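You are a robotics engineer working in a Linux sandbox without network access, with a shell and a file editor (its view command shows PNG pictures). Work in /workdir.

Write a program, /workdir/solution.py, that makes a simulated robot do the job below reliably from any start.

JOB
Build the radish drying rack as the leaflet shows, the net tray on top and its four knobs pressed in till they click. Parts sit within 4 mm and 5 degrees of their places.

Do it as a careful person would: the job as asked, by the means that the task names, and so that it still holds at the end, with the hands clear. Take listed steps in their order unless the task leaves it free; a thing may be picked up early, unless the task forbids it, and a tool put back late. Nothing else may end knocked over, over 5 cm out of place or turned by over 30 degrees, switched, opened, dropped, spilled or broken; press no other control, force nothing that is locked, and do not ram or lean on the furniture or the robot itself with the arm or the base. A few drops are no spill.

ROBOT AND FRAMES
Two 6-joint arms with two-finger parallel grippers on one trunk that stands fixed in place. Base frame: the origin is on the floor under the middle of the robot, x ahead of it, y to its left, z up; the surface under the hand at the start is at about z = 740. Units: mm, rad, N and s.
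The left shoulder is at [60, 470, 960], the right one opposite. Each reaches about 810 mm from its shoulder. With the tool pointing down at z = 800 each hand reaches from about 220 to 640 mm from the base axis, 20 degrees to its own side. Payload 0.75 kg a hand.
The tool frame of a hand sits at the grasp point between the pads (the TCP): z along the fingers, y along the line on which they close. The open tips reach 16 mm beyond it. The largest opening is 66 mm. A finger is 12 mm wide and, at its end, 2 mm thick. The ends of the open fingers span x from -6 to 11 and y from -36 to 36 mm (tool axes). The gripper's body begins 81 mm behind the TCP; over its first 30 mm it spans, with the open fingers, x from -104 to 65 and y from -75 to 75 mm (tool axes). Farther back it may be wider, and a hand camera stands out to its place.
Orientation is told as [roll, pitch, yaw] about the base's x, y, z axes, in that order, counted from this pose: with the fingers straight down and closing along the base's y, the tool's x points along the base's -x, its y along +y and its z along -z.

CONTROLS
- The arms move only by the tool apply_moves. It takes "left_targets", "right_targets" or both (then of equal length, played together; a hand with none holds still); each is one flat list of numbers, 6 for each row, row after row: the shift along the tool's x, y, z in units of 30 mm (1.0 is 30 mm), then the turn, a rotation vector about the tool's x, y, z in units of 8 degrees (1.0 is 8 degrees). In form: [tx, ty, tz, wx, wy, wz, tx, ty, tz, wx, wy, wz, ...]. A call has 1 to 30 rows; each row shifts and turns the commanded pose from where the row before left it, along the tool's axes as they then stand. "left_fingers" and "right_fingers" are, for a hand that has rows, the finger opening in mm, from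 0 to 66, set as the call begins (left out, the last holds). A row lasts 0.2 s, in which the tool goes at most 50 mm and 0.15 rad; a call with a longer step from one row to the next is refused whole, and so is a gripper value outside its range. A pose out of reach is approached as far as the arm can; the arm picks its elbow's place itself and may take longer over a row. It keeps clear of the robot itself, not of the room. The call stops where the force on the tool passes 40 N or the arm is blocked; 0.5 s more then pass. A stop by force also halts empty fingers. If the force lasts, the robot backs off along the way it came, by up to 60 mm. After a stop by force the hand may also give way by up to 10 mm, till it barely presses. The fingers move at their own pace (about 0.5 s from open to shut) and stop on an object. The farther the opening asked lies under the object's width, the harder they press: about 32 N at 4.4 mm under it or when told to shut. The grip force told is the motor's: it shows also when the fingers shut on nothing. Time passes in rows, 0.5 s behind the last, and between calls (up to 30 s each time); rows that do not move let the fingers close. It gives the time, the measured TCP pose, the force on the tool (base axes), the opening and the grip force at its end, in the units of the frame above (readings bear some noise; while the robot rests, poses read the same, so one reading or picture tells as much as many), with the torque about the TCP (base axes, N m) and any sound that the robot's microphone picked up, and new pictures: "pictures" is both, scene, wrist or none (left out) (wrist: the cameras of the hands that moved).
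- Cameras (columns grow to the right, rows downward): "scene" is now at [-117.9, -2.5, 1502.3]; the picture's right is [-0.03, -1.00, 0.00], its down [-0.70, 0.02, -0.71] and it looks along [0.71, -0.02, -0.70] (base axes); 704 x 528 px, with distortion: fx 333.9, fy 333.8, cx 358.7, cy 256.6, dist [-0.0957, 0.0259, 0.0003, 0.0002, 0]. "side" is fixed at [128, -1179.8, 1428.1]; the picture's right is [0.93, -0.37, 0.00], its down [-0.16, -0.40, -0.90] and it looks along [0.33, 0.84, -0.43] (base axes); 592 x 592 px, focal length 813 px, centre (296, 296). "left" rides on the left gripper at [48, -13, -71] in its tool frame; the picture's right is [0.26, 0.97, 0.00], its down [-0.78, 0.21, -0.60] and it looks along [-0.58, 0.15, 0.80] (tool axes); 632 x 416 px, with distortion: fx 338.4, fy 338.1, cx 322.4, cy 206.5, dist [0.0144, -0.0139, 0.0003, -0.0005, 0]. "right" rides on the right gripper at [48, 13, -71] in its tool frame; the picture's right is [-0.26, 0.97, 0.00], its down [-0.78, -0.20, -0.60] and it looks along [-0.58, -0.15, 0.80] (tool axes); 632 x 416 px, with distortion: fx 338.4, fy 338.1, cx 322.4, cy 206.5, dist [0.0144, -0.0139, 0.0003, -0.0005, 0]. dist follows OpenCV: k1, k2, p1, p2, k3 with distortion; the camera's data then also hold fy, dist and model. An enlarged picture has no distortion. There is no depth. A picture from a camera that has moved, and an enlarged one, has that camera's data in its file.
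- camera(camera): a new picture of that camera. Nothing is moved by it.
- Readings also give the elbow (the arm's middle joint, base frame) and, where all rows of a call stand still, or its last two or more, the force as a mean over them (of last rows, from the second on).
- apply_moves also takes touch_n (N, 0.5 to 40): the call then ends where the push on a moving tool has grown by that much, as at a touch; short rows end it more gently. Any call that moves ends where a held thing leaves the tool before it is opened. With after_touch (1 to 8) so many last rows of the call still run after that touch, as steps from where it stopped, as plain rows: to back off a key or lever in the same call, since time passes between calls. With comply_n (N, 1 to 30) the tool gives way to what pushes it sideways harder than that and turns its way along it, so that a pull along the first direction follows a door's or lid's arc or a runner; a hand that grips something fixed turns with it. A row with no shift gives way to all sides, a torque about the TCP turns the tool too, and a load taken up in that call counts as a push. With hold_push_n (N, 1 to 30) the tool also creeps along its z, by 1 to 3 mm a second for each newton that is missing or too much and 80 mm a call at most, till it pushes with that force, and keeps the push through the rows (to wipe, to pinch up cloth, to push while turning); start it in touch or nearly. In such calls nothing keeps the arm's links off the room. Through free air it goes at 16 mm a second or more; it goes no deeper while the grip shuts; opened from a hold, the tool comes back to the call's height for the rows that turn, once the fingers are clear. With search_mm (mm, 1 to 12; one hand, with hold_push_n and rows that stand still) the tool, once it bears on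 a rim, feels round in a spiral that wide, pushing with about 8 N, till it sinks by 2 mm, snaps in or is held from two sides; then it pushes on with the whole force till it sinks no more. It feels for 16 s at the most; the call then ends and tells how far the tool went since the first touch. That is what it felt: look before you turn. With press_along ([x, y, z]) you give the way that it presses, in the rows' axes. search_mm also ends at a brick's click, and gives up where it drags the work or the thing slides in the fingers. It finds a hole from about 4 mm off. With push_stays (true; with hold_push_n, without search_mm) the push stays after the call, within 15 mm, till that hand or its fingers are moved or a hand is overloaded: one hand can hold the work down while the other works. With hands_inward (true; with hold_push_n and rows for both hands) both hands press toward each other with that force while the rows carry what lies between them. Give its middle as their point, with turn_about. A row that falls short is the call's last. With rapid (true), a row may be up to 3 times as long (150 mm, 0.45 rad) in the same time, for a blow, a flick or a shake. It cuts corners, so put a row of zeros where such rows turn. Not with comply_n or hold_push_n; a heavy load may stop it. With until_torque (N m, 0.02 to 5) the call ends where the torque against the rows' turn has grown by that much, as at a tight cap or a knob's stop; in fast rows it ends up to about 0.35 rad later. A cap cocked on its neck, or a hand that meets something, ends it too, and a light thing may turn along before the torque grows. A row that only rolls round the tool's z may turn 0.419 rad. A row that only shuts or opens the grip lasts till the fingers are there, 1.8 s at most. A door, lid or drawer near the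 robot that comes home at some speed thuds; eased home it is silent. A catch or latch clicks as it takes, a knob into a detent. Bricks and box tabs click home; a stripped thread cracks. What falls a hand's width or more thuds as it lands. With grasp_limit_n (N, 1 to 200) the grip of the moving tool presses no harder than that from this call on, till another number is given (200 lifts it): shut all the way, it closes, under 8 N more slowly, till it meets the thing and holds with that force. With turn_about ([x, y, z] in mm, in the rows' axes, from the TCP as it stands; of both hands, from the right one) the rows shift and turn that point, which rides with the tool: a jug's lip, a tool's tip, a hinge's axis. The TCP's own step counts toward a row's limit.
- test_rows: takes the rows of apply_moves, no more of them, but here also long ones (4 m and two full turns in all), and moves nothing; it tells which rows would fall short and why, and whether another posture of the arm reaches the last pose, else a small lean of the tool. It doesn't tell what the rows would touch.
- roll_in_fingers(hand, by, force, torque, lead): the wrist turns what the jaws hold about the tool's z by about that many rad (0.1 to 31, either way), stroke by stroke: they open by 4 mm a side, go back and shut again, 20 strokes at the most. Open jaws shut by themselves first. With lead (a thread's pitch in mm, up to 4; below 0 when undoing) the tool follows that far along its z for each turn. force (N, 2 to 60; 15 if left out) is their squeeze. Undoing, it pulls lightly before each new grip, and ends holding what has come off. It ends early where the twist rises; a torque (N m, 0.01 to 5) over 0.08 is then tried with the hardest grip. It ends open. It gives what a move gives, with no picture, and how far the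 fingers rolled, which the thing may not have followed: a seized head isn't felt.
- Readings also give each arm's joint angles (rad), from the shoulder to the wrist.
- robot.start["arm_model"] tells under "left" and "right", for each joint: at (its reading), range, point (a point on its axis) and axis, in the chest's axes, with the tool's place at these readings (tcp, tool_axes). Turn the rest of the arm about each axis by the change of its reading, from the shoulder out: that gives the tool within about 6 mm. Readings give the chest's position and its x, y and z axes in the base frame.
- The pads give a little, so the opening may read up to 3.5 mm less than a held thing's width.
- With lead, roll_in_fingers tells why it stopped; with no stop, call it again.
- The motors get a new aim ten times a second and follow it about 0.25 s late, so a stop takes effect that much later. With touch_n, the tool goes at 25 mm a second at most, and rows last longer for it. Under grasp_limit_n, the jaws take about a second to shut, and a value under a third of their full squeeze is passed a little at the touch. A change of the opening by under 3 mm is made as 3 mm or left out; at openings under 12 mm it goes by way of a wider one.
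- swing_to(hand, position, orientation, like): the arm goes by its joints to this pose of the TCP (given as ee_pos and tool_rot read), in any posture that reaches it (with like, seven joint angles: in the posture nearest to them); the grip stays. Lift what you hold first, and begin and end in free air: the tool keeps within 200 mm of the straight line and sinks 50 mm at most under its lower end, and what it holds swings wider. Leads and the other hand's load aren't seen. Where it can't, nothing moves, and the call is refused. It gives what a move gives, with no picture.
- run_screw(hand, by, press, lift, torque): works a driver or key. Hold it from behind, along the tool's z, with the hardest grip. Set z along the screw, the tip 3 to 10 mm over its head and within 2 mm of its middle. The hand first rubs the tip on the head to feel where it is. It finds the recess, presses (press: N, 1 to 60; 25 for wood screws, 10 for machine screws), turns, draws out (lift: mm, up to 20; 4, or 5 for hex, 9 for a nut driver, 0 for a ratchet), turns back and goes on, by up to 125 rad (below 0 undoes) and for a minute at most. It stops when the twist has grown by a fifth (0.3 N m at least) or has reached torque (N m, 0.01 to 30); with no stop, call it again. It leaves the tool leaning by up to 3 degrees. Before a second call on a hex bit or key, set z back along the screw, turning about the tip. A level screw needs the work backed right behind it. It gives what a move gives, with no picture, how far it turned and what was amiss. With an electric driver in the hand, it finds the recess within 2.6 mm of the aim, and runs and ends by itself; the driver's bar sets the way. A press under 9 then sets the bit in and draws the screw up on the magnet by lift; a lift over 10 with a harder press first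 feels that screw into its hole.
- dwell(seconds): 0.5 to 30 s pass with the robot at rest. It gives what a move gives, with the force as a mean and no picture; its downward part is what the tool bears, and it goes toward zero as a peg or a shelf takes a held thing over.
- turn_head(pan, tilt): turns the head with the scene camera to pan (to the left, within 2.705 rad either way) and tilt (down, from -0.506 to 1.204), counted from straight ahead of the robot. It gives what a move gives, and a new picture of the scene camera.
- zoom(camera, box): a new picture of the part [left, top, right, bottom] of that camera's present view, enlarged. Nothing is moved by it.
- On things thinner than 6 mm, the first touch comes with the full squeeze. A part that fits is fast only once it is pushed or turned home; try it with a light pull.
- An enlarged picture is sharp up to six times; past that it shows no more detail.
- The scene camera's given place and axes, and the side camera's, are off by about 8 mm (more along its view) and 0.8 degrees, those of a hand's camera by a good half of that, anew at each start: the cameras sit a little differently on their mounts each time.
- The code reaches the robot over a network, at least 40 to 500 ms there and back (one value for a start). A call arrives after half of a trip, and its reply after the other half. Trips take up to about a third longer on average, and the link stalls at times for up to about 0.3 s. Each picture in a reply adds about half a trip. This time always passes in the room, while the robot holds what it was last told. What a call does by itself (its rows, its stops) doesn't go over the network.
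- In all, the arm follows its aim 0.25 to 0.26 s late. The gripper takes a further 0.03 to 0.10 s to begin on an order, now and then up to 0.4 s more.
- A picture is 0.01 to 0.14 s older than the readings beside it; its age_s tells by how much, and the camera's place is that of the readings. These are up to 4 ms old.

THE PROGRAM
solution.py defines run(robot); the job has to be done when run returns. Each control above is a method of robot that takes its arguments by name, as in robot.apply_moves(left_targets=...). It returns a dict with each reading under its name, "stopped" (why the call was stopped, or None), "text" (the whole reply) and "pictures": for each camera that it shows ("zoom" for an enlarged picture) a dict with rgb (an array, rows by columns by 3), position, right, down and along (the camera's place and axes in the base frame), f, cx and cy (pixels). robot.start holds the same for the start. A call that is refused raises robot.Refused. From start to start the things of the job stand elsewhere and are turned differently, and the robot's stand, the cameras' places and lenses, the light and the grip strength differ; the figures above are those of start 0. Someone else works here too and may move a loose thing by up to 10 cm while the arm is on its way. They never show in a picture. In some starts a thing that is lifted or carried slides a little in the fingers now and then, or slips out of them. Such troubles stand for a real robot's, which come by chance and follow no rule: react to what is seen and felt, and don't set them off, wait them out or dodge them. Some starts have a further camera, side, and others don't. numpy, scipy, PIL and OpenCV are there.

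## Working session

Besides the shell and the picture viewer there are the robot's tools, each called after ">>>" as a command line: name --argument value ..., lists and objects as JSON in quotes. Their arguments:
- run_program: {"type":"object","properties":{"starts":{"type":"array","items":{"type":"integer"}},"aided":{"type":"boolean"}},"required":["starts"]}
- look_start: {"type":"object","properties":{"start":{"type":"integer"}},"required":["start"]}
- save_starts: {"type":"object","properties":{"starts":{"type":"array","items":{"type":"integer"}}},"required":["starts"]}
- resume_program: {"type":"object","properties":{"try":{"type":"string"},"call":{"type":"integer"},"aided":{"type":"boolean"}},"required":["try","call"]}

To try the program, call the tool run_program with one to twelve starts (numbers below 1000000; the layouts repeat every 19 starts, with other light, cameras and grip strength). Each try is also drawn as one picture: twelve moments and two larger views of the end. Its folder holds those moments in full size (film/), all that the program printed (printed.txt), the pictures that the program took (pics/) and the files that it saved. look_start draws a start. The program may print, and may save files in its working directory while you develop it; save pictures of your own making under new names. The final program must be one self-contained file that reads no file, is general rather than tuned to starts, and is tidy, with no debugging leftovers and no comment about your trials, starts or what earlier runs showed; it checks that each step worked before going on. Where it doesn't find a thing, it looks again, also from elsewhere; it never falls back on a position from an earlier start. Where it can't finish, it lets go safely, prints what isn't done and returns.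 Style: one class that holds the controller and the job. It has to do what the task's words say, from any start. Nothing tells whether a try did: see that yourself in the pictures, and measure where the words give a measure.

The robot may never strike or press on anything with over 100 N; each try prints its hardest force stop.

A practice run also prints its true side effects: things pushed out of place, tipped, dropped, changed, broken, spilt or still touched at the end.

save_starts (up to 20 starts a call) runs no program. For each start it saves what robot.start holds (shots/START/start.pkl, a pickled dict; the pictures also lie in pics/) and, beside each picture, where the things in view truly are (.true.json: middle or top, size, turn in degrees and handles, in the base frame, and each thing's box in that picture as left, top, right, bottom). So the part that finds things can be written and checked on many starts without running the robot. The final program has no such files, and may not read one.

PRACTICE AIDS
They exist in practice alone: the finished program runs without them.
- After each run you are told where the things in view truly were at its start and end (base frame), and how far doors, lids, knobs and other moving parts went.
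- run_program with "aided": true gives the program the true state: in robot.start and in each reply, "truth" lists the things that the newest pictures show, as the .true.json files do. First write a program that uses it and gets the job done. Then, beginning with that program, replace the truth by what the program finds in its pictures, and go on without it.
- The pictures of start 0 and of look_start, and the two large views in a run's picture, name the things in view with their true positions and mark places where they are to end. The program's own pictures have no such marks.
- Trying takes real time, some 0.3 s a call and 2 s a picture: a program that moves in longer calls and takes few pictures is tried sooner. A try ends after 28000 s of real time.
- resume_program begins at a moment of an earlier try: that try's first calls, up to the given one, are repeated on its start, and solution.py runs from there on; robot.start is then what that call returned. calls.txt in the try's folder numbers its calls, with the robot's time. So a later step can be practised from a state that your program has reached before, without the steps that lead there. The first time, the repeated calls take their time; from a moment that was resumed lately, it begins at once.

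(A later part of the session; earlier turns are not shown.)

```bash
cd /workdir && sed -n 1,430p src/h_job.py
```

```text
# ---------------------------------------------------------------- the job

STEPS = [("drip tray", "drip tray"), ("lower posts", "post"), ("slatted tray", "slatted tray"),
         ("upper posts", "post"), ("net tray", "net tray"), ("knobs", "knob")]  # name, kind of part
PATIENCE = 8  # troubles without a part being added
WORKTOP = [(x, y, TABLE_Z) for x in (190, 800) for y in (-760, 760)] + [(600, 0, 1000)]
SITES = [pose((x, y, TABLE_Z), about_z(turn)) for x in range(440, 561, 20) for y in range(-260, 261, 15)
         for turn in np.radians(np.arange(0, 180, 15))]
LOOKOUTS = [(520, 330, -1.4), (330, 200, -0.3), (330, 420, 0.3), (560, 260, -0.7)]  # x, y, heading on the left side
TRAY_LOOKOUTS = [(20, 190, 0, 0, 0), (-110, 150, 0, 28, 0), (-20, 170, 0, 15, 80), (0, 190, 0, 30, 160),
                 (-20, 170, 0, 15, -80), (-40, 170, 1.3, 25, 0), (-40, 170, -1.3, 25, 0)]  # ahead, up, turn, tilt, roll
RESISTANCE = 6.5  # N; a larger upward force tells that the hand or its load rests on something
TOUCH = 3.6  # N; on the way down, so much more than the load's weight tells that it has met something
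CAUTION = np.array([0.08, 0.08, 0.02])
LEAD = 0.4  # a hand that meets resistance strays outward, so it aims this much short
PLAYS = {"post": 1.3, "knob": 2.0} | dict.fromkeys(TRAYS, 1.5)  # mm and degrees; further out of line, a part jams
UPRIGHT = 1.05  # degrees; a post that is let go leaning more may jump out of its socket
FRESH_HOLD = spread(2, 2)  # how well it is known where a part lies in the fingers that have just shut on it
SAME_GRASP = spread(12, 8)
KNOB_PROUD = 2.3  # a knob that has not clicked stands this much above its seat


class RackBuilder:
    """Drives both arms and builds the rack. A step that goes wrong raises RuntimeError."""

    def __init__(self, robot):
        self.robot = robot
        self.arms = [make_arm("left"), make_arm("right")]
        self.head, self.head_picture = frame(np.eye(4)), None
        self.lens = frame(np.eye(4), self.head)
        self.things, self.fence, self.table = [], np.zeros((0, 3)), None
        self.awkward, self.missed, self.clicked, self.snapped = [], [], set(), False
        self.site, self.surveyed, self.calibrated = None, False, False
        self.undoing, self.undone = False, False
        self.step, self.setbacks = 0, 0
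        self.read(robot.start)
        for arm in self.arms:
            arm.aim = arm.q.copy()

    # ------------------------------------------------------------ moving

    def read(self, reply):
        """Takes in the readings of a reply, and what was heard: a knob's click, or something that fell."""
        heard = str(reply.get("heard", ""))
        self.snapped |= "snap" in heard
        self.surveyed &= "thud" not in heard
        for arm in self.arms:
            turn = Rotation.from_euler("xyz", reply[f"{arm.name}_tool_rot"]).as_matrix() @ TOOL_DOWN
            arm.q = backward(pose(reply[f"{arm.name}_ee_pos"] - arm.shoulder, turn))
            arm.width = reply[f"{arm.name}_gripper_width"]
            arm.force = np.array(reply.get(f"{arm.name}_mean force", reply[f"{arm.name}_ft_force"]))
            arm.hand.T = hand_pose(arm, arm.q)
            for side, finger in zip((-1, 1), arm.fingers):
                finger.T = pose((0, side * arm.width / 2, 0))

    def send(self, arm, aims, opening=None, **options):
        """Takes the commanded pose through these joint aims."""
        aims = [q for a, b in zip([arm.aim] + aims, aims) for q in joint_line(a, b, 48, eased=False)]
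        if opening is not None:
            options[f"{arm.name}_fingers"] = opening
        for first in range(0, len(aims), 30):
            batch = aims[first:first + 30]
            options[f"{arm.name}_targets"] = rows_between([arm.aim] + batch).ravel().tolist()
            reply = self.robot.apply_moves(**options)
            self.read(reply)
            halted = reply["stopped"] or "out of reach" in reply["text"]
            arm.aim = arm.q.copy() if halted else batch[-1]
            if halted:
                arm.way, arm.sag = np.zeros(6), np.zeros(6)
            if arm.held and arm.width < WIDTHS[arm.held.kind] / 2:
                self.things = [thing for thing in self.things if arm.held not in lineage(thing)]
                lost, arm.held = arm.held, None
                raise RuntimeError(f"the {lost.kind} slipped out of the {arm.name} hand")
            if halted:
                raise RuntimeError(f"the {arm.name} arm stopped: {reply['stopped'] or 'out of reach'}")
        return reply

    def drive(self, arm, path, **options):
        """Moves the joints along a path through free air, each aimed ahead by its friction."""
        q, aims = arm.q, []
        for goal in path:
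            arm.way = np.where(np.abs(goal - q) > 1e-4, np.sign(goal - q), arm.way)
            q = goal
            aims.append(aim_for(arm, q))
        self.send(arm, aims, **options)
        arm.sag += 0.5 * (q - arm.q)

    def slide(self, arm, point, goal, step=5.0, height_weight=1.0, caution=0.004):
        """Takes a point of the hand straight to goal. The command only shifts, as small turns get lost."""
        start, first = carry(arm.hand.T, point), arm.q
        q, aims = arm.q, [arm.aim]
        count = int(np.linalg.norm(goal - start) / step) + 1
        for place in np.linspace(start, goal, count + 1)[1:]:
            aim = shifted_aim(aims[-1], shift_for(arm, q, arm.way, point, place, height_weight, caution))
            moved, arm.way = give_way(arm.way, aim - aims[-1], friction(arm, q))
            q = q + moved
            aims.append(aim)
        self.send(arm, aims[1:])
        unforeseen = (np.abs(q - first) < 1e-4) & (np.abs(arm.q - first) > 0.002)
        arm.way = np.where(unforeseen, np.sign(arm.q - first), arm.way)

    def settle(self, arm, point, goal, height=1.5, tries=5):
        """Brings a point of the hand onto goal, in height to within height; gives how far it stays above."""
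        for _ in range(tries):
            miss = goal - carry(arm.hand.T, point)
            if np.hypot(*miss[:2]) < 0.7 and abs(miss[2]) < height or miss[2] < 0 and arm.force[2] > RESISTANCE:
                break
            self.slide(arm, point, goal, 12, 0.7 / height)
        return (carry(arm.hand.T, point) - goal)[2]

    def lift(self, arm, point, by):
        """Raises a point of the hand straight up, the first part of the way with care."""
        start = carry(arm.hand.T, point)
        for height in (5, 11, by, by):
            if carry(arm.hand.T, point)[2] < start[2] + height - 3:
                self.slide(arm, point, start + height * UP, 4)

    def square_up(self, arm, T, tolerance):
        """Turns the hand to T, first a little aside so that the last turn is large enough to be followed."""
        for _ in range(4):
            miss = rotation_vector(T[:3, :3] @ arm.hand.T[:3, :3].T)
            if np.linalg.norm(miss / np.radians(tolerance)) < 1:
                break
            goal = self.reach(arm, T)
            arm.sag += arm.aim - aim_for(arm, arm.q)
            self.drive(arm, [goal + (0, -0.004, 0, 0, 0.03, 0), goal])

    def reach(self, arm, T):
        """The joints for a hand pose."""
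        q = joints_for(arm, T)
        if q is None:
            raise RuntimeError(f"the {arm.name} arm cannot reach")
        return q

    def points(self, *left_out):
        """All that the arms keep clear of, apart from these things and what they bear."""
        return obstacles([t for t in self.things if not any(node in left_out for node in lineage(t))], self.fence)

    def travel(self, arm, T, **options):
        """Takes the hand to T, clear of everything."""
        arm.slack = np.eye(4)
        path = route(arm, self.reach(arm, T), self.points(arm.held))
        if path is None:
            raise RuntimeError(f"there is no free way for the {arm.name} arm")
        self.drive(arm, path, **options)

    def visit(self, arm, T):
        """Takes the empty hand to a lookout; tells whether there was room for it."""
        q = joints_for(arm, T, 0.05)
        if q is None or clearance(arm, q, self.points(), 66) < SAFE_GAP + 5:
            return False
        self.travel(arm, T, opening=66)
        return True

    def set_fingers(self, arm, opening):
        self.send(arm, [arm.aim] * 2, opening=opening, **({} if opening else {"grasp_limit_n": 200}))

    def park(self, *arms):
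        """Takes the arms out of each other's way and out of the head's view."""
        for arm in arms:
            T = pose((330, 640 * arm.side, 1060), leaning(0.56 * arm.side, 0))
            if arm.held:
                T = hand_pose(arm, raised(arm, np.r_[0.56 * arm.side, arm.q[1:]], 1060, 0))
            if np.linalg.norm(place_of(arm.hand) - T[:3, 3]) < 40:
                continue
            if route(arm, self.reach(arm, T), self.points(arm.held)) is None:
                self.drive(arm, joint_line(arm.q, raised(arm, arm.q, place_of(arm.hand)[2] + 70, 0), 15))
            self.travel(arm, T)

    def make_way(self, arm):
        self.park(*(other for other in self.arms if other is not arm))

    # ------------------------------------------------------------ seeing

    def hand_view(self, arm):
        return make_view(self.send(arm, [arm.aim], pictures="wrist")["pictures"][arm.name], arm.camera)

    def head_view(self, points, lens):
        """A sharp view of the region round the points, put together from enlarged pictures."""
        picture = self.head_picture
        local = carry(inverse(self.head.T), points)
        pixels = picture["f"] * local[:, :2] / local[:, 2:] + (picture["cx"], picture["cy"])
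        (left, top), (right, bottom) = np.clip([pixels.min(0) - 6, pixels.max(0) + 6], 0, picture["rgb"].shape[1::-1])
        cuts = np.linspace(left, right, int(0.7 * (right - left) / (bottom - top)) + 2)
        boxes = [(max(left, a - 4), top, min(right, b + 4), bottom) for a, b in zip(cuts, cuts[1:])]
        tiles = [self.robot.zoom(camera="scene", box=[int(v) for v in box])["pictures"]["zoom"] for box in boxes]
        return make_view(stitch(tiles), lens)

    def turn_head(self, pan):
        self.head_picture = self.robot.turn_head(pan=pan, tilt=0.85)["pictures"]["scene"]
        self.head.T = camera_pose(self.head_picture)

    def calibrate_head(self):
        """Finds how the scene camera sits on its mount from the trays, which lie flat and are of known size."""
        self.turn_head(0.0)
        self.lens.T = np.eye(4)
        view, trays = balance(self.head_view(WORKTOP, self.lens)), []
        table = table_cells(view)[1]
        for kind in TRAYS[::-1]:
            tray = part(kind, seek_tray(view, trays, table, kind, 0))
            if agreement(fit([view], [tray], [(tray, spread(6, (1, 1, 3)))])[0])[0] > 0.55:
                trays.append(part(kind, pose((*tray.T[:2, 3], TABLE_Z), about_z(bearing(tray.T[:, 0])))))
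        for _ in range(2):
            fit([view], trays, [(self.lens, spread(8, 0.8))] + [(t, leeway(t, 15, 3)) for t in trays], search=False)

    def missing(self, kind):
        return COUNTS[kind] - len(of_kind(self.things, kind))

    def gather(self, view, hands):
        """Adds the posts and knobs that lie about in a view, as far as any are missing."""
        for kind in ("knob", "post"):
            for _ in range(self.missing(kind)):
                self.things += find_stray(view, self.things + hands, self.table, kind)

    def survey(self):
        """Finds all parts anew, and what else stands on the table."""
        self.park(*self.arms)
        held = [thing for arm in self.arms for thing in family(self.things, arm.hand)]
        boards = [board.T for board in of_kind(self.things, "board")]
        for pan in (0.0, 0.15, -0.15):
            self.turn_head(pan)
            view = balance(self.head_view(WORKTOP, self.lens))
            bare, table = table_cells(view)
            things = find_kit(view, table, [kind for kind in TRAYS if not of_kind(held, kind)], boards)
            lacking = [kind for kind in TRAYS + ["board"] if len(of_kind(things + held, kind)) < COUNTS[kind]]
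            if not lacking:
                break
        else:
            raise RuntimeError(f"the {lacking[0]} is not to be seen")
        for tray in of_kind(things, TRAYS[-1]):
            if self.undone and tray.parent is None:
                things += occupants(view, things, tray, "knob", CORNERS, sharpest)
        foreign = clutter(view, things, bare)
        self.things, self.table, self.fence = things + held, table & ~foreign, fence_round(foreign)
        self.gather(view, [])
        if not held:
            self.search_closely()
        self.awkward = [thing for thing in of_kind(self.things, "post", "knob") if thing.parent is None]
        self.surveyed = True

    def search_closely(self):
        """Looks with the hand cameras, from several sides, for posts and knobs that the head cannot see."""
        for arm, (x, y, heading) in itertools.product(self.arms, LOOKOUTS):
            if self.calibrated and (self.missing("post") > 0 or self.missing("knob") > 0):
                self.make_way(arm)
                if self.visit(arm, pose((x, y * arm.side, 1050), leaning(heading * arm.side, 0))):
                    view = self.hand_view(arm)
                    fit([view], self.things + arm.fingers, [(arm.hand, spread(3, 0.6))], wanted=self.things)
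                    self.gather(balance(view), arm.fingers)

    def calibrate_camera(self, arm, views):
        """Finds where the camera sits on the hand from the open fingers, which are all that these views share."""
        view = SimpleNamespace(**vars(views[0]) | {"rgb": np.median([view.rgb for view in views], axis=0)})
        before, results = arm.camera.T, []
        for depth in range(-12, 13, 3):
            arm.camera.T = twist(np.array(MOUNTS[arm.name])) @ pose(depth * UP)
            for doubt in (spread((3, 3, 2), 0.4), spread(1, 0.3)):
                groups, _ = fit([view], arm.fingers, [(arm.camera, doubt)])
            results.append((agreement(groups)[0], arm.camera.T))
        arm.camera.T = max(results, key=lambda result: result[0])[1]
        arm.sightings = [(q, T @ before @ inverse(arm.camera.T), doubt) for q, T, doubt in arm.sightings]

    def calibrate_arm(self, arm, tray):
        """Finds the arm's errors from pictures of a tray."""
        arm.sightings, arm.errors, views = [], np.zeros(18), []
        heading = bearing(place_of(tray) - arm.shoulder)
        near = max(0.0, np.linalg.norm((place_of(tray) - arm.shoulder)[:2]) - 500)
        for ahead, height, turn, tilt, roll in TRAY_LOOKOUTS:
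            place = place_of(tray) + about_z(heading) @ (ahead - near, 0, height)
            if not self.visit(arm, pose(place, leaning(heading + turn, tilt, roll))):
                continue
            views.append(self.hand_view(arm))
            self.calibrate_camera(arm, views)
            doubt = spread(*((14, 3.5), (8, 2.5), (5, 1.5))[min(len(arm.sightings), 2)])
            groups, left = fit(views[-1:], self.things + arm.fingers, [(arm.hand, doubt)], wanted=self.things)
            share, count = agreement(groups)
            if share > 0.7 and count > 60:
                arm.sightings.append((arm.q, arm.hand.T, left[0] + spread(0.5, 0.12)))
            if arm.sightings:
                learn_errors(arm)
            arm.hand.T = hand_pose(arm, arm.q)

    def calibrate(self):
        """Calibrates the head, then each arm over its nearest tray; again if that was moved meanwhile."""
        self.park(*self.arms)
        self.calibrate_head()
        self.survey()
        arms = self.arms
        for _ in range(3):
            trays = [min(of_kind(self.things, *TRAYS), key=lambda t: np.linalg.norm(place_of(t) - arm.shoulder))
                     for arm in arms]
            for arm, tray in zip(arms, trays):
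                self.make_way(arm)
                self.calibrate_arm(arm, tray)
            self.survey()
            arms = [arm for arm, tray in zip(arms, trays) if len(arm.sightings) < 4
                    or np.linalg.norm(place_of(of_kind(self.things, tray.kind)[0]) - place_of(tray)) > 3]
            if not arms:
                self.calibrated = True
                return self.search_closely()
        raise RuntimeError(f"the {arms[0].name} arm could not be calibrated")

    def check_hold(self, arm, view):
        """Sees how the load sits in the fingers; it may have slid or turned between them."""
        thing, hold, results = arm.held, arm.held.T, []
        for handicap, doubt in ((0, thing.doubt), (0.05, FRESH_HOLD), (0.1, spread((7, 1.5, 7), (2, 12, 2)))):
            thing.parent, thing.T = frame(np.eye(4), arm.hand), hold
            groups, left = fit([view], self.things + arm.fingers, [(thing.parent, doubt)], wanted=[thing])
            attach(thing, arm.hand)
            results.append((agreement(groups)[0] - handicap, thing.T, left[0] + spread(0.2, 0.2)))
        share, thing.T, thing.doubt = max(results, key=lambda result: result[0])
        return share

    def look(self, arm, target, play=1.0):
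        """Corrects from fresh pictures where the hand, its load and a target are; play scales the target's doubt."""
        views = [self.hand_view(arm)]
        if arm.held:
            self.check_hold(arm, views[0])
        if target is None:
            return views[0]
        if target.kind == "post" and abs(world(target)[2, 2]) < 0.05:
            self.see_prop(arm, views[0], target)
        root, scene = lineage(target)[-1], self.things + arm.fingers + [arm.body]
        group = family(self.things, root)
        wanted, free = list(group), [(arm.hand, spread(1.5, 0.4)), (root, leeway(root, 5, 2))]
        if target is not root:
            sway = (0.4, 0.4, 0.3) if target.kind in TRAYS else (1.5, 1.5, 0)
            free.append((target, play * spread((0.6, 0.6, 0.4), sway)))
        if arm.held and arm.held.kind in TRAYS:
            lens = frame(np.eye(4), self.lens)
            views.append(self.head_view(skins([target, arm.held]), lens))
            wanted.append(arm.held)
            free += [(lens, spread(2, 0.1)), (arm.held, spread(0.5, 0.3))]
        elif arm.held and sum(len(edges.points) for edges in visible_edges(views[0], scene, group)) < 25:
            return views[0]
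        groups, _ = fit(views, scene, free, wanted)
        share, count = agreement(groups, [target])
        if agreement(groups, group)[0] < (0.42 if group[1:] else 0.5) or share < 0.4 and count > 50:
            raise RuntimeError(f"the {target.kind} is not where it was")
        keep_pose(arm)
        return views[0]

    def see_prop(self, arm, view, post):
        """Sees whether a post that seemed flat to the head lies with one end on something."""
        flat, middle, results = post.T, pose(POST_BODY / 2 * UP), []
        rise = 50 * unit(place_of(self.lens) - place_of(post))
        for pitch in np.radians((0, 11, -11, 22, -22)):
            post.T = shifted(flat @ middle @ pose(turn=about_y(pitch)) @ inverse(middle), abs(pitch) * rise)
            groups, _ = fit([view], self.things + arm.fingers, [(post, leeway(post, 5, 2))], wanted=[post])
            results.append((agreement(groups)[0] - 0.1 * (pitch != 0), post.T))
        post.T = max(results, key=lambda result: result[0])[1]

    def see_lean(self, arm, socket):
        """Sees by how many degrees the post in the hand leans in the socket that it stands in."""
        post, view = arm.held, self.hand_view(arm)
        post.parent, post.T = socket, np.eye(4)
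        free = [(arm.hand, spread(1.2, 0.4)), (post, spread((0.25, 0.25, 0.1), (2, 2, 0)))]
        fit([view], self.things + arm.fingers, free, [post, socket.parent])
        attach(post, arm.hand)
        keep_pose(arm)
        return angle_between(world(post)[:3, 2], world(socket)[:3, 2])

    def see_neighbours(self, arm, view, thing):
        """Corrects from a view where the things round a lying thing are."""
        for other in self.things:
            if other.parent is None and other is not thing and KDTree(skins([other])).query(place_of(thing))[0] < 60:
                before, group = other.T, family(self.things, other)
                if not borne_out(view, [t for t in self.things if t not in group] + arm.fingers, group):
                    other.T = before

    # ------------------------------------------------------------ handling

    def ways_to_take(self, thing, makeshift=False):
        """The ways to take a thing as everything stands now; those that have failed before cost more."""
        for arm in self.arms:
            arm.slack = np.eye(4)
        ways = takings(self.arms, thing, self.points(thing), makeshift)
        for way, (T, hold) in itertools.product(ways, self.missed):
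            way.cost += 2.5 * np.all(np.abs(untwist(way.hold @ inverse(world(thing)) @ T @ inverse(hold))) < SAME_GRASP)
        return ways

    def plan(self, thing, goal):
        """The best arm and hold for bringing a thing to goal; after setbacks it also tries others."""
        return best_move(self.ways_to_take(thing), goal, self.points(thing), min(1.0, 0.4 * self.setbacks))

    def seize(self, arm, thing, hold):
        """Grips a thing so that it has the pose hold in the hand; tells whether, seen from near by, there was room."""
        opening = opening_for(part(thing.kind, hold))
        self.travel(arm, world(thing) @ inverse(hold) @ pose(-BACK_OFF * UP), opening=opening)
        view = self.look(arm, thing)
        T = world(thing) @ inverse(hold)
        if is_lying(thing):
            self.see_neighbours(arm, view, thing)
            if clearance(arm, self.reach(arm, T), self.points(thing), opening, low=True) < 1.5:
                return False
        self.square_up(arm, T @ pose((5 - BACK_OFF) * UP), 1.2)
        self.slide(arm, TCP, carry(T, -20 * UP), 10)
        self.slide(arm, TCP, T[:3, 3] + 2 * UP, 7)
        self.settle(arm, TCP, T[:3, 3], 1.0, 3)
        if np.linalg.norm(place_of(arm.hand) - T[:3, 3]) < 7:
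            self.set_fingers(arm, 0)
        if not -3.5 < arm.width - WIDTHS[thing.kind] < 1.5 + 11 * abs(hold[1, 2]):
            self.back_off(arm, opening)
            raise RuntimeError(f"the {arm.name} hand did not get hold of the {thing.kind}")
        thing.origin, thing.doubt, arm.held, arm.fumbled, self.snapped = world(thing), FRESH_HOLD, thing, False, False
        self.awkward = [other for other in self.awkward if other is not thing]
        attach(thing, arm.hand)
        return True

    def back_off(self, arm, opening):
        """Opens the fingers and draws the hand back along them."""
        self.set_fingers(arm, opening)
        self.slide(arm, TCP, carry(arm.hand.T, -BACK_OFF * UP), 10)

    def release(self, arm, seat, T):
        """Lets go of the load, which then has the pose T in the frame of seat, and draws the hand back."""
        thing, arm.held = arm.held, None
        if thing:
            opening, thing.parent, thing.T = opening_for(thing), seat, T
            self.back_off(arm, opening)

    def glide(self, arm, point, goal, heights, slant):
        """Lowers a point of the hand to these heights above goal till it meets something; gives its offset from goal.

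        It steers by slant times its drop at the most, for joints that turn back make the hand jump.
        """
        limit = RESISTANCE if arm.held.kind == "knob" and heights[0] < 12 else TOUCH - WEIGHTS[arm.held.kind]
        for height in heights:
            here = carry(arm.hand.T, point)
            aside, drop = (goal - here) * (1, 1, 0), here[2] - goal[2] - height
```

```bash
cd /workdir && sed -n 430,831p src/h_job.py
```

```text
            aside, drop = (goal - here) * (1, 1, 0), here[2] - goal[2] - height
            if drop > 0.5:
                aside = unit(aside) * min(np.linalg.norm(aside), slant * drop)
                self.slide(arm, point, here + aside - drop * UP, 12, 0.5, CAUTION * (1 if slant > 0.3 else 3))
            if arm.force[2] > limit:
                self.send(arm, [arm.aim] * 4)
            if arm.force[2] > limit:
                break
        return carry(arm.hand.T, point) - goal

    def bear(self, arm, force):
        """Bears down on what the hand has met; the command shifts as the soft joints give, so the hand stays put."""
        motion = jacobian(arm.q)[:3]
        shift = -force * motion @ (motion[2] / STIFFNESS)
        self.send(arm, [shifted_aim(arm.aim, share * shift) for share in (0.3, 0.65, 1)])

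    def lower(self, arm, seat, goal, play):
        """Brings the load gently down to goal in the seat's frame, if it is in line within play; tells if it sits."""
        thing = arm.held

        def target(height):
            return shifted(world(frame(goal, seat)), height * UP)

        def glide(heights, slant):
            inward = LEAD * unit((arm.shoulder - place_of(arm.hand)) * (1, 1, 0))
            return self.glide(arm, carry(thing.T, foot(thing)), carry(target(0), foot(thing)) + inward, heights, slant)

        self.settle(arm, carry(thing.T, foot(thing)), carry(target(HOVER), foot(thing)), 4.0, 2)
        self.square_up(arm, target(HOVER) @ inverse(thing.T), (0.5, 0.5, 0.25) if thing.kind in TRAYS else 0.5)
        if seat is None:
            glide((22, 15, 10, 6, 3, 1, -1, -3), 0.4)
            return True
        loosely = thing.kind == "post" and seat.kind in TRAYS
        if loosely:
            self.send(arm, [arm.aim] * 2, grasp_limit_n=1)
        glide((24, 20, 18, 16.5), 0.8)
        self.look(arm, seat)
        miss = glide((15.5, 14.3, 13), 0.6)
        if max(np.hypot(*miss[:2]), angle_between(world(thing)[:3, 2], target(0)[:3, 2])) > play:
            return False
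        miss = glide((11, 9, 7, 5), 0.25)
        if loosely:
            return self.stroke(arm, frame(goal, seat))
        if miss[2] > 9 or glide((2.6, 0.5, 0.5), 0.1)[2] > 2.3:
            return False
        self.bear(arm, WEIGHTS[thing.kind] + 0.5)
        return True

    def stroke(self, arm, socket):
        """Slides a light grip straight down a post, which seats it and sets it upright; tells whether it stands so."""
        post, points = arm.held, self.points(arm.held)
        self.check_hold(arm, self.hand_view(arm))
        if (place_of(post) - place_of(socket))[2] > 7.5:
            return False
        self.glide(arm, carry(post.T, grip_on(post)), carry(world(socket), grip_on(post)), (2.6, 0.5), 0.1)
        aside = np.zeros(3)
        for length, care in ((15, 10), (6, 3), (3, 1), (1.5, 0.2), (1.5, 0.1), (1.5, 0.1)):
            grip, lowest = carry(post.T, grip_on(post)), self.reach(arm, shifted(arm.hand.T, -(length + 2) * UP))
            if clearance(arm, lowest, points, opening_for(post)) > 1:
                self.slide(arm, grip, carry(arm.hand.T, grip) + aside - length * UP, 1.5, 0.5, care * CAUTION)
                if self.see_lean(arm, socket) < UPRIGHT:
                    return True
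                aside = carry(world(socket), grip_on(post)) - carry(world(post), grip_on(post))
        arm.fumbled = True
        raise RuntimeError("a post does not stand upright")

    def draw_out(self, arm, seat, goal):
        """Lifts the load straight up till it is clear of its seat."""
        if arm.held:
            height = (world(arm.held) - world(frame(goal, seat)))[2, 3]
            self.lift(arm, carry(arm.held.T, foot(arm.held)), HOVER - height)
            self.set_fingers(arm, 0)

    def leave(self, arm, seat, goal):
        """Leaves the load at goal, a pose in the frame of seat (None: on the table), and checks that it sits there."""
        thing = arm.held
        for attempt in range(6):
            arm.slack, hold, points = np.eye(4), thing.T, self.points(thing)
            play, whim = PLAYS[thing.kind] * (1 + 0.09 * attempt), 0.7 * (self.setbacks + attempt // 2)
            T = best_leaving(arm, thing.kind, hold, world(frame(goal, seat)), points, whim)[1]
            if T is None:
                raise RuntimeError(f"the {thing.kind} cannot be set down as it is held")
            goal = inverse(world(frame(np.eye(4), seat))) @ T @ hold
            self.travel(arm, vantage(arm, T, points))
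            self.look(arm, seat)
            seated = False
            try:
                seated = angle_between(hold[:3, 2], thing.T[:3, 2]) < 5 and self.lower(arm, seat, goal, play)
            finally:
                if not seated:
                    self.draw_out(arm, seat, goal)
            if seated:
                break
        else:
            arm.fumbled = thing.kind not in TRAYS
            raise RuntimeError(f"the {thing.kind} does not go into its place")
        self.release(arm, seat, goal)
        self.look(arm, thing, 4.0)
        off, lean = inverse(goal) @ thing.T, {"post": 4, "knob": 8}.get(thing.kind, 2)
        if seat and (np.linalg.norm(off[:3, 3]) > 3 or angle_between(off[:3, 2], UP) > lean):
            attach(thing, None)
        elif seat and seat.kind in TRAYS:
            self.setbacks = 0

    def move(self, plan, seat, goal):
        """Takes the plan's thing, unless it is in the hand already, and leaves it at goal."""
        if plan.cost == np.inf:
            raise RuntimeError("a part cannot be brought to its place")
        arm, thing = plan.arm, plan.thing
        self.make_way(arm)
        if not arm.held:
            self.missed.append((world(thing), plan.hold))
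            if not self.seize(arm, thing, plan.hold):
                return
            self.missed.pop()
            self.lift(arm, carry(thing.T, foot(thing)), HOVER)
            if self.check_hold(arm, self.hand_view(arm)) < 0.15:
                arm.fumbled = True
                raise RuntimeError(f"the {thing.kind} lies askew in the {arm.name} hand")
        self.leave(arm, seat, goal)

    def press(self, knob):
        """Presses a knob down with the shut fingers, ever harder, till it clicks."""
        points, options = self.points(knob), []
        for arm, tilt in itertools.product(self.arms, range(0, 57, 8)):
            arm.slack = np.eye(4)
            top = carry(world(knob), KNOB_HEAD * UP)
            poses = [pose(top) @ spin @ pose(turn=leaning(0, tilt)) @ pose(-FINGERTIP) for spin in SPINS]
            cost, T = best_station(arm, poses, points, None, 0.7 * self.setbacks)
            options.append((cost + tilt / 25 + np.linalg.norm(place_of(arm.hand) - top) / 2000, arm, T))
        _, arm, T = min(options, key=lambda option: option[0])
        if T is None:
            raise RuntimeError("a knob cannot be reached from above")
        self.make_way(arm)
        self.travel(arm, shifted(T, HOVER * UP), opening=30)
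        self.look(arm, knob, 2.0)
        self.set_fingers(arm, 0)
        top = carry(world(knob), KNOB_HEAD * UP)
        self.slide(arm, FINGERTIP, top + 5 * UP, 4)
        self.settle(arm, FINGERTIP, top + 2 * UP, 1.0)
        aims, motion, trim = [arm.aim], jacobian(arm.q), np.zeros(3)
        for push in np.arange(4, 52, 3.5):
            aims.append(aims[0] - push * motion[2] / STIFFNESS[1] + np.linalg.inv(motion)[:, :3] @ trim)
            self.send(arm, aims[-1:])
            trim += 0.7 * (top - carry(arm.hand.T, FINGERTIP)) * (1, 1, 0)
            if self.snapped or arm.force[2] > 35.5:
                break
        self.send(arm, aims[::-1])
        self.lift(arm, FINGERTIP, HOVER)
        if not self.snapped:
            raise RuntimeError("a knob does not click")
        self.snapped, self.setbacks = False, 0

    # ------------------------------------------------------------ building

    def loose(self, kind):
        """The parts of a kind that are not in the rack: one that is in a hand, or else all."""
        held = of_kind([arm.held for arm in self.arms if arm.held], kind)
        return held or [thing for thing in of_kind(self.things, kind) if lineage(thing)[-1].kind != TRAYS[0]]

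    def choose_site(self, base, knob_cost):
        """A pose for the rack that both arms reach well, if possible where its base stands now."""
        knobs, trays = self.loose("knob"), of_kind(self.things, *TRAYS)
        around = np.r_[self.fence, skins(of_kind(self.things, "board", *TRAYS[1:]))]
        around = around[np.unique(np.round(around[:, :2] / 6), axis=0, return_index=True)[1]]
        options = [(0.0, base.T)] + [(1.5, T) for T in SITES]
        options = [(cost + site_cost(self.arms, T, around), T) for cost, T in options]
        ways = {tray.kind: takings(self.arms, tray, self.points(tray, *knobs)) for tray in trays}
        points, best = self.points(*knobs, *trays), (np.inf, None)
        for cost, T in sorted(options, key=lambda option: option[0]):
            if cost >= best[0]:
                break
            track = sweep(base.T, T, 20)
            cost += sum(knob_cost for knob in knobs if in_the_way(track, skins([knob]), 12))
            if cost >= best[0] or in_the_way(track, around, 8):
                continue
            for more in building_costs(self.arms, T, {k: ways[k] for k in TRAYS[T is base.T:]}, points):
                cost += max(0, more - 3)
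                if cost >= best[0]:
                    break
            else:
                best = (cost, T)
        if best[1] is None:
            raise RuntimeError("there is no room for the rack")
        return best[1]

    def free_spots(self, thing, later):
        """Spots on the table for a thing: in reach, in view and clear of the present and the later things."""
        others, eye = [other for other in self.things + later if other is not thing], place_of(self.lens)
        spots = PLAN[::5, ::5][~grown(~self.table, 110 if thing.kind in TRAYS else 50)[::5, ::5]]
        room = KDTree(obstacles(others, self.fence)[:, :2]).query(spots)[0]
        spots = np.c_[spots, np.full(len(spots), TABLE_Z)]
        seen = cast(others, eye, unit(spots + 10 * UP - eye))[3] < 0
        reach = np.min([np.linalg.norm((spots - arm.shoulder)[:, :2], axis=1) for arm in self.arms], axis=0)
        edge, way = KDTree(PLAN[~self.table]).query(spots[:, :2])[0], np.linalg.norm(spots - place_of(thing), axis=1)
        order = np.abs(reach - 400) / 100 + 100 / (room + 1) + 70 / edge + way / 400
        spots = [spots[k] for k in np.argsort(order) if room[k] > 45 and seen[k] and reach[k] < 620]
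        while spots:
            yield spots[0]
            spots = [spot for spot in spots if np.linalg.norm(spot - spots[0]) > 90]

    def free_places(self, thing, later):
        """Places out of the way, each a seat and a pose in its frame: for a post the boards' holes, then the table."""
        posts, points = skins(of_kind(self.things, "post")), self.points(thing)
        for board, hole in itertools.product(of_kind(self.things, "board") if thing.kind == "post" else [], HOLES):
            if np.linalg.norm(posts - carry(world(board), hole), axis=1).min() > 20:
                yield board, pose(hole)
        for T in (T for spot in self.free_spots(thing, later) for T in resting_poses(thing.kind, spot)):
            if thing.kind not in TRAYS or gap_around(T, points) > 10:
                yield None, T

    def lay_aside(self, thing, goals, later, cost):
        """Leaves a thing where it can be taken to a goal at less than this cost, among the later things."""
        now, then = self.points(thing), obstacles([other for other in later if other is not thing], self.fence)
        ways = self.ways_to_take(thing, makeshift=True)
        for seat, T in self.free_places(thing, later):
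            plan = best_move(ways, world(frame(T, seat)), now)
            onward = takings(self.arms, part(thing.kind, T, seat), then) if plan.cost < np.inf else []
            if any(best_move(onward, goal, then).cost < cost for goal in goals):
                self.move(plan, seat, T)
                return True
        return False

    def put_back(self, arm):
        """Leaves a hand's load out of the way: a post in a board, a tray where it was, or else on a free spot."""
        thing, points = arm.held, self.points(arm.held)
        places = [(seat, T) for seat, T in self.free_places(thing, []) if seat is None or self.setbacks <= PATIENCE]
        if thing.kind not in TRAYS:
            places += [(None, set_down(thing.kind, pose(spot) @ spin @ pose(turn=world(thing)[:3, :3])))
                       for spot in self.free_spots(thing, []) for spin in SPINS[::3]]
        elif gap_around(thing.origin, points) > 3:
            places.insert(0, (None, thing.origin))
        for seat, goal in places:
            if best_leaving(arm, thing.kind, thing.T, world(frame(goal, seat)), points)[0] < np.inf:
                return self.leave(arm, seat, goal)
        raise RuntimeError(f"there is no place to put the {thing.kind} down")

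    def clear_site(self):
        """Lays aside one knob or stray post that the rack would cover, hide or put out of reach; tells if it did."""
        base, eye = of_kind(self.things, TRAYS[0])[0], place_of(self.lens)
        track = [part(TRAYS[0], T) for T in sweep(base.T, self.site, 40)[1:-1]]
        for thing in list(self.awkward):
            built = rack(self.site, len(TRAYS) - (thing.kind == "post"))
            later = built + track + of_kind(self.things, "board", "knob")
            goals = [world(built[-1]) @ pose(corner) for corner in CORNERS]
            points = obstacles([other for other in later if other is not thing], self.fence)
            hidden = cast(built, eye, unit(place_of(thing) - eye)[None])[3][0] >= 0
            ways = [] if hidden else takings(self.arms, thing, points)
            if any(best_move(ways, goal, points).cost < FAIR_COST + 1 for goal in goals):
                self.awkward.remove(thing)
            elif self.lay_aside(thing, goals, later, FAIR_COST):
                return True
        return False

    def set_base(self, base):
        """Slides the drip tray to where the rack can be built; at full reach it is too heavy to lift."""
        self.site = self.choose_site(base, np.inf)
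        if self.site is base.T:
            return
        points = self.points(base)
        plan = best_slide(takings(self.arms, base, points), self.site, points)
        if plan.cost == np.inf:
            raise RuntimeError("the drip tray cannot be brought to its place")
        arm, self.surveyed = plan.arm, False
        self.make_way(arm)
        self.seize(arm, base, plan.hold)
        try:
            track = [T @ inverse(base.T) for T in sweep(world(base), self.site, 7)]
            self.drive(arm, [self.reach(arm, shifted(T, 3 * UP)) for T in track])
            self.settle(arm, TCP, track[-1][:3, 3], 1.5, 2)
        finally:
            self.release(arm, None, pose((*place_of(base)[:2], TABLE_Z), about_z(bearing(world(base)[:, 0]))))

    def delay(self, thing, shoulder):
        """Orders posts or knobs: stray ones first, then those that bar the way, then the nearest; missed ones last."""
        place = place_of(thing)
        barring = any(np.linalg.norm(place_of(other) - place) < 130 for other in self.awkward)
        misses = sum(np.linalg.norm(T[:3, 3] - place) < 15 for T, _ in self.missed)
        return np.linalg.norm(place - shoulder) + 1000 * (thing.parent is not None) - 150 * barring + 800 * misses

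    def fill_corner(self, tray, corners):
        """Puts a post or knob into one of these corners of a tray, or lays one ready for that."""
        kind, options = fastener(tray), []
        for corner in corners:
            goal = pose(corner + KNOB_PROUD * (kind == "knob") * UP)
            shoulder = self.arms[not any(corner is left for left in ordered_corners(tray)[:2])].shoulder
            for thing in sorted(self.loose(kind), key=lambda t: self.delay(t, shoulder)):
                plan = self.plan(thing, world(tray) @ goal)
                if plan.cost < FAIR_COST:
                    return self.move(plan, tray, goal)
                options.append((plan, goal))
        plan, goal = min(options, key=lambda option: option[0].cost, default=(NO_PLAN, None))
        goals = [world(tray) @ pose(corner) for corner in corners]
        for thing in self.loose(kind) if plan.cost > FAIR_COST + 3 else []:
            if self.lay_aside(thing, goals, self.things, min(plan.cost - 2, 2 * FAIR_COST)):
                return
        if plan.cost < np.inf:
            return self.move(plan, tray, goal)
        if self.setbacks < 2 or self.undone:
            raise RuntimeError(f"a {kind} is {'out of reach' if options else 'not to be found'}")
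        self.undoing, self.undone, self.setbacks = True, True, 0

    def take_off(self, top, seats):
        """Takes a post or the top tray off the rack again, to get at a part that has fallen into it or behind it."""
        for thing in of_kind([thing for thing in seats if thing], "post") or [top]:
            if self.lay_aside(thing, [world(thing)], self.things, 2 * FAIR_COST):
                self.surveyed &= thing is not top
                return
        raise RuntimeError(f"the {thing.kind} cannot be taken off the rack")

    def stack(self, below):
        """Sets the next tray on the four posts."""
        tray = self.loose(TRAYS[TRAYS.index(below.kind) + 1])[0]
        self.clicked = set(range(len(CORNERS)))  # knobs that come with the tray have clicked before
        self.move(self.plan(tray, world(below) @ pose(TIER * UP)), below, pose(TIER * UP))
        self.surveyed &= tray.parent is None

    def fasten(self, tray, seats):
        """Presses the next knob that stands in the top tray; tells whether one was waiting."""
        self.clicked &= {k for k, knob in enumerate(seats) if knob}
        for k, knob in enumerate(seats):
            if knob and k not in self.clicked:
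                self.press(knob)
                self.clicked.add(k)
                self.surveyed &= len(self.clicked) < len(seats)
                return True
        return False

    def advance(self):
        """Does the next thing that the leaflet asks for; tells whether anything was left to do."""
        if not self.calibrated:
            self.calibrate()
        if not self.surveyed:
            self.survey()
        base = of_kind(self.things, TRAYS[0])[0]
        built, top = family(self.things, base), top_tray(self.things, base)
        tier, corners = TRAYS.index(top.kind), ordered_corners(top)
        seats = [standing_in(built, top, corner) for corner in corners]
        empty = [corner for corner, thing in zip(corners, seats) if not thing]
        if len(built) == 1 and (self.site is None or not same_stand(self.site, world(base))):
            self.site = self.choose_site(base, 0.3)
        settled = len(built) > 1 or same_stand(self.site, world(base))
        self.site = world(base) if settled else self.site
        self.step = min(1 + 2 * tier + (not empty), len(STEPS) - 1) if settled else 0
        due = STEPS[self.step][1]
        for arm in self.arms:
            if arm.held:
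                unwanted = arm.held.kind != due or not empty and due == "knob" or self.undoing
                if unwanted or arm.fumbled or self.setbacks > 2:
                    self.put_back(arm)
                    return True
                break
        else:
            if self.fasten(top, seats) if due == "knob" else self.clear_site():
                return True
        self.undoing &= len(built) > 1 and bool(self.awkward or max(self.missing("post"), self.missing("knob")) > 0)
        if self.undoing:
            self.take_off(top, seats)
        elif not settled:
            self.set_base(base)
        elif empty:
            self.fill_corner(top, empty)
            self.surveyed &= due == "knob" or not all(standing_in(self.things, top, corner) for corner in corners)
        elif due in TRAYS:
            self.stack(top)
        else:
            return False
        return True

    def get_clear(self):
        """Opens the empty hands and takes the arms away."""
        for arm in self.arms:
            if not arm.held and arm.width < 27:
                self.set_fingers(arm, 40)
        self.park(*self.arms)

    def work(self):
        """Builds the rack; after each trouble it looks at everything again."""
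        trouble, troubles = "it takes too many steps", (RuntimeError, ValueError, LookupError, self.robot.Refused)
        for _ in range(120):
            try:
                if self.setbacks and not self.surveyed:
                    self.get_clear()
                if not self.advance():
                    print("The rack is built and its four knobs have clicked.")
                    return
            except troubles as error:
                self.surveyed, self.setbacks = False, self.setbacks + 1
                if self.setbacks > PATIENCE:
                    trouble = error
                    break
        for arm in self.arms * 2:
            with contextlib.suppress(*troubles):
                if arm.held:
                    self.put_back(arm)
        with contextlib.suppress(*troubles):
            self.get_clear()
        print(f"Not done: {', '.join(name for name, _ in STEPS[self.step:])} ({trouble}).")


def run(robot):
    RackBuilder(robot).work()
```

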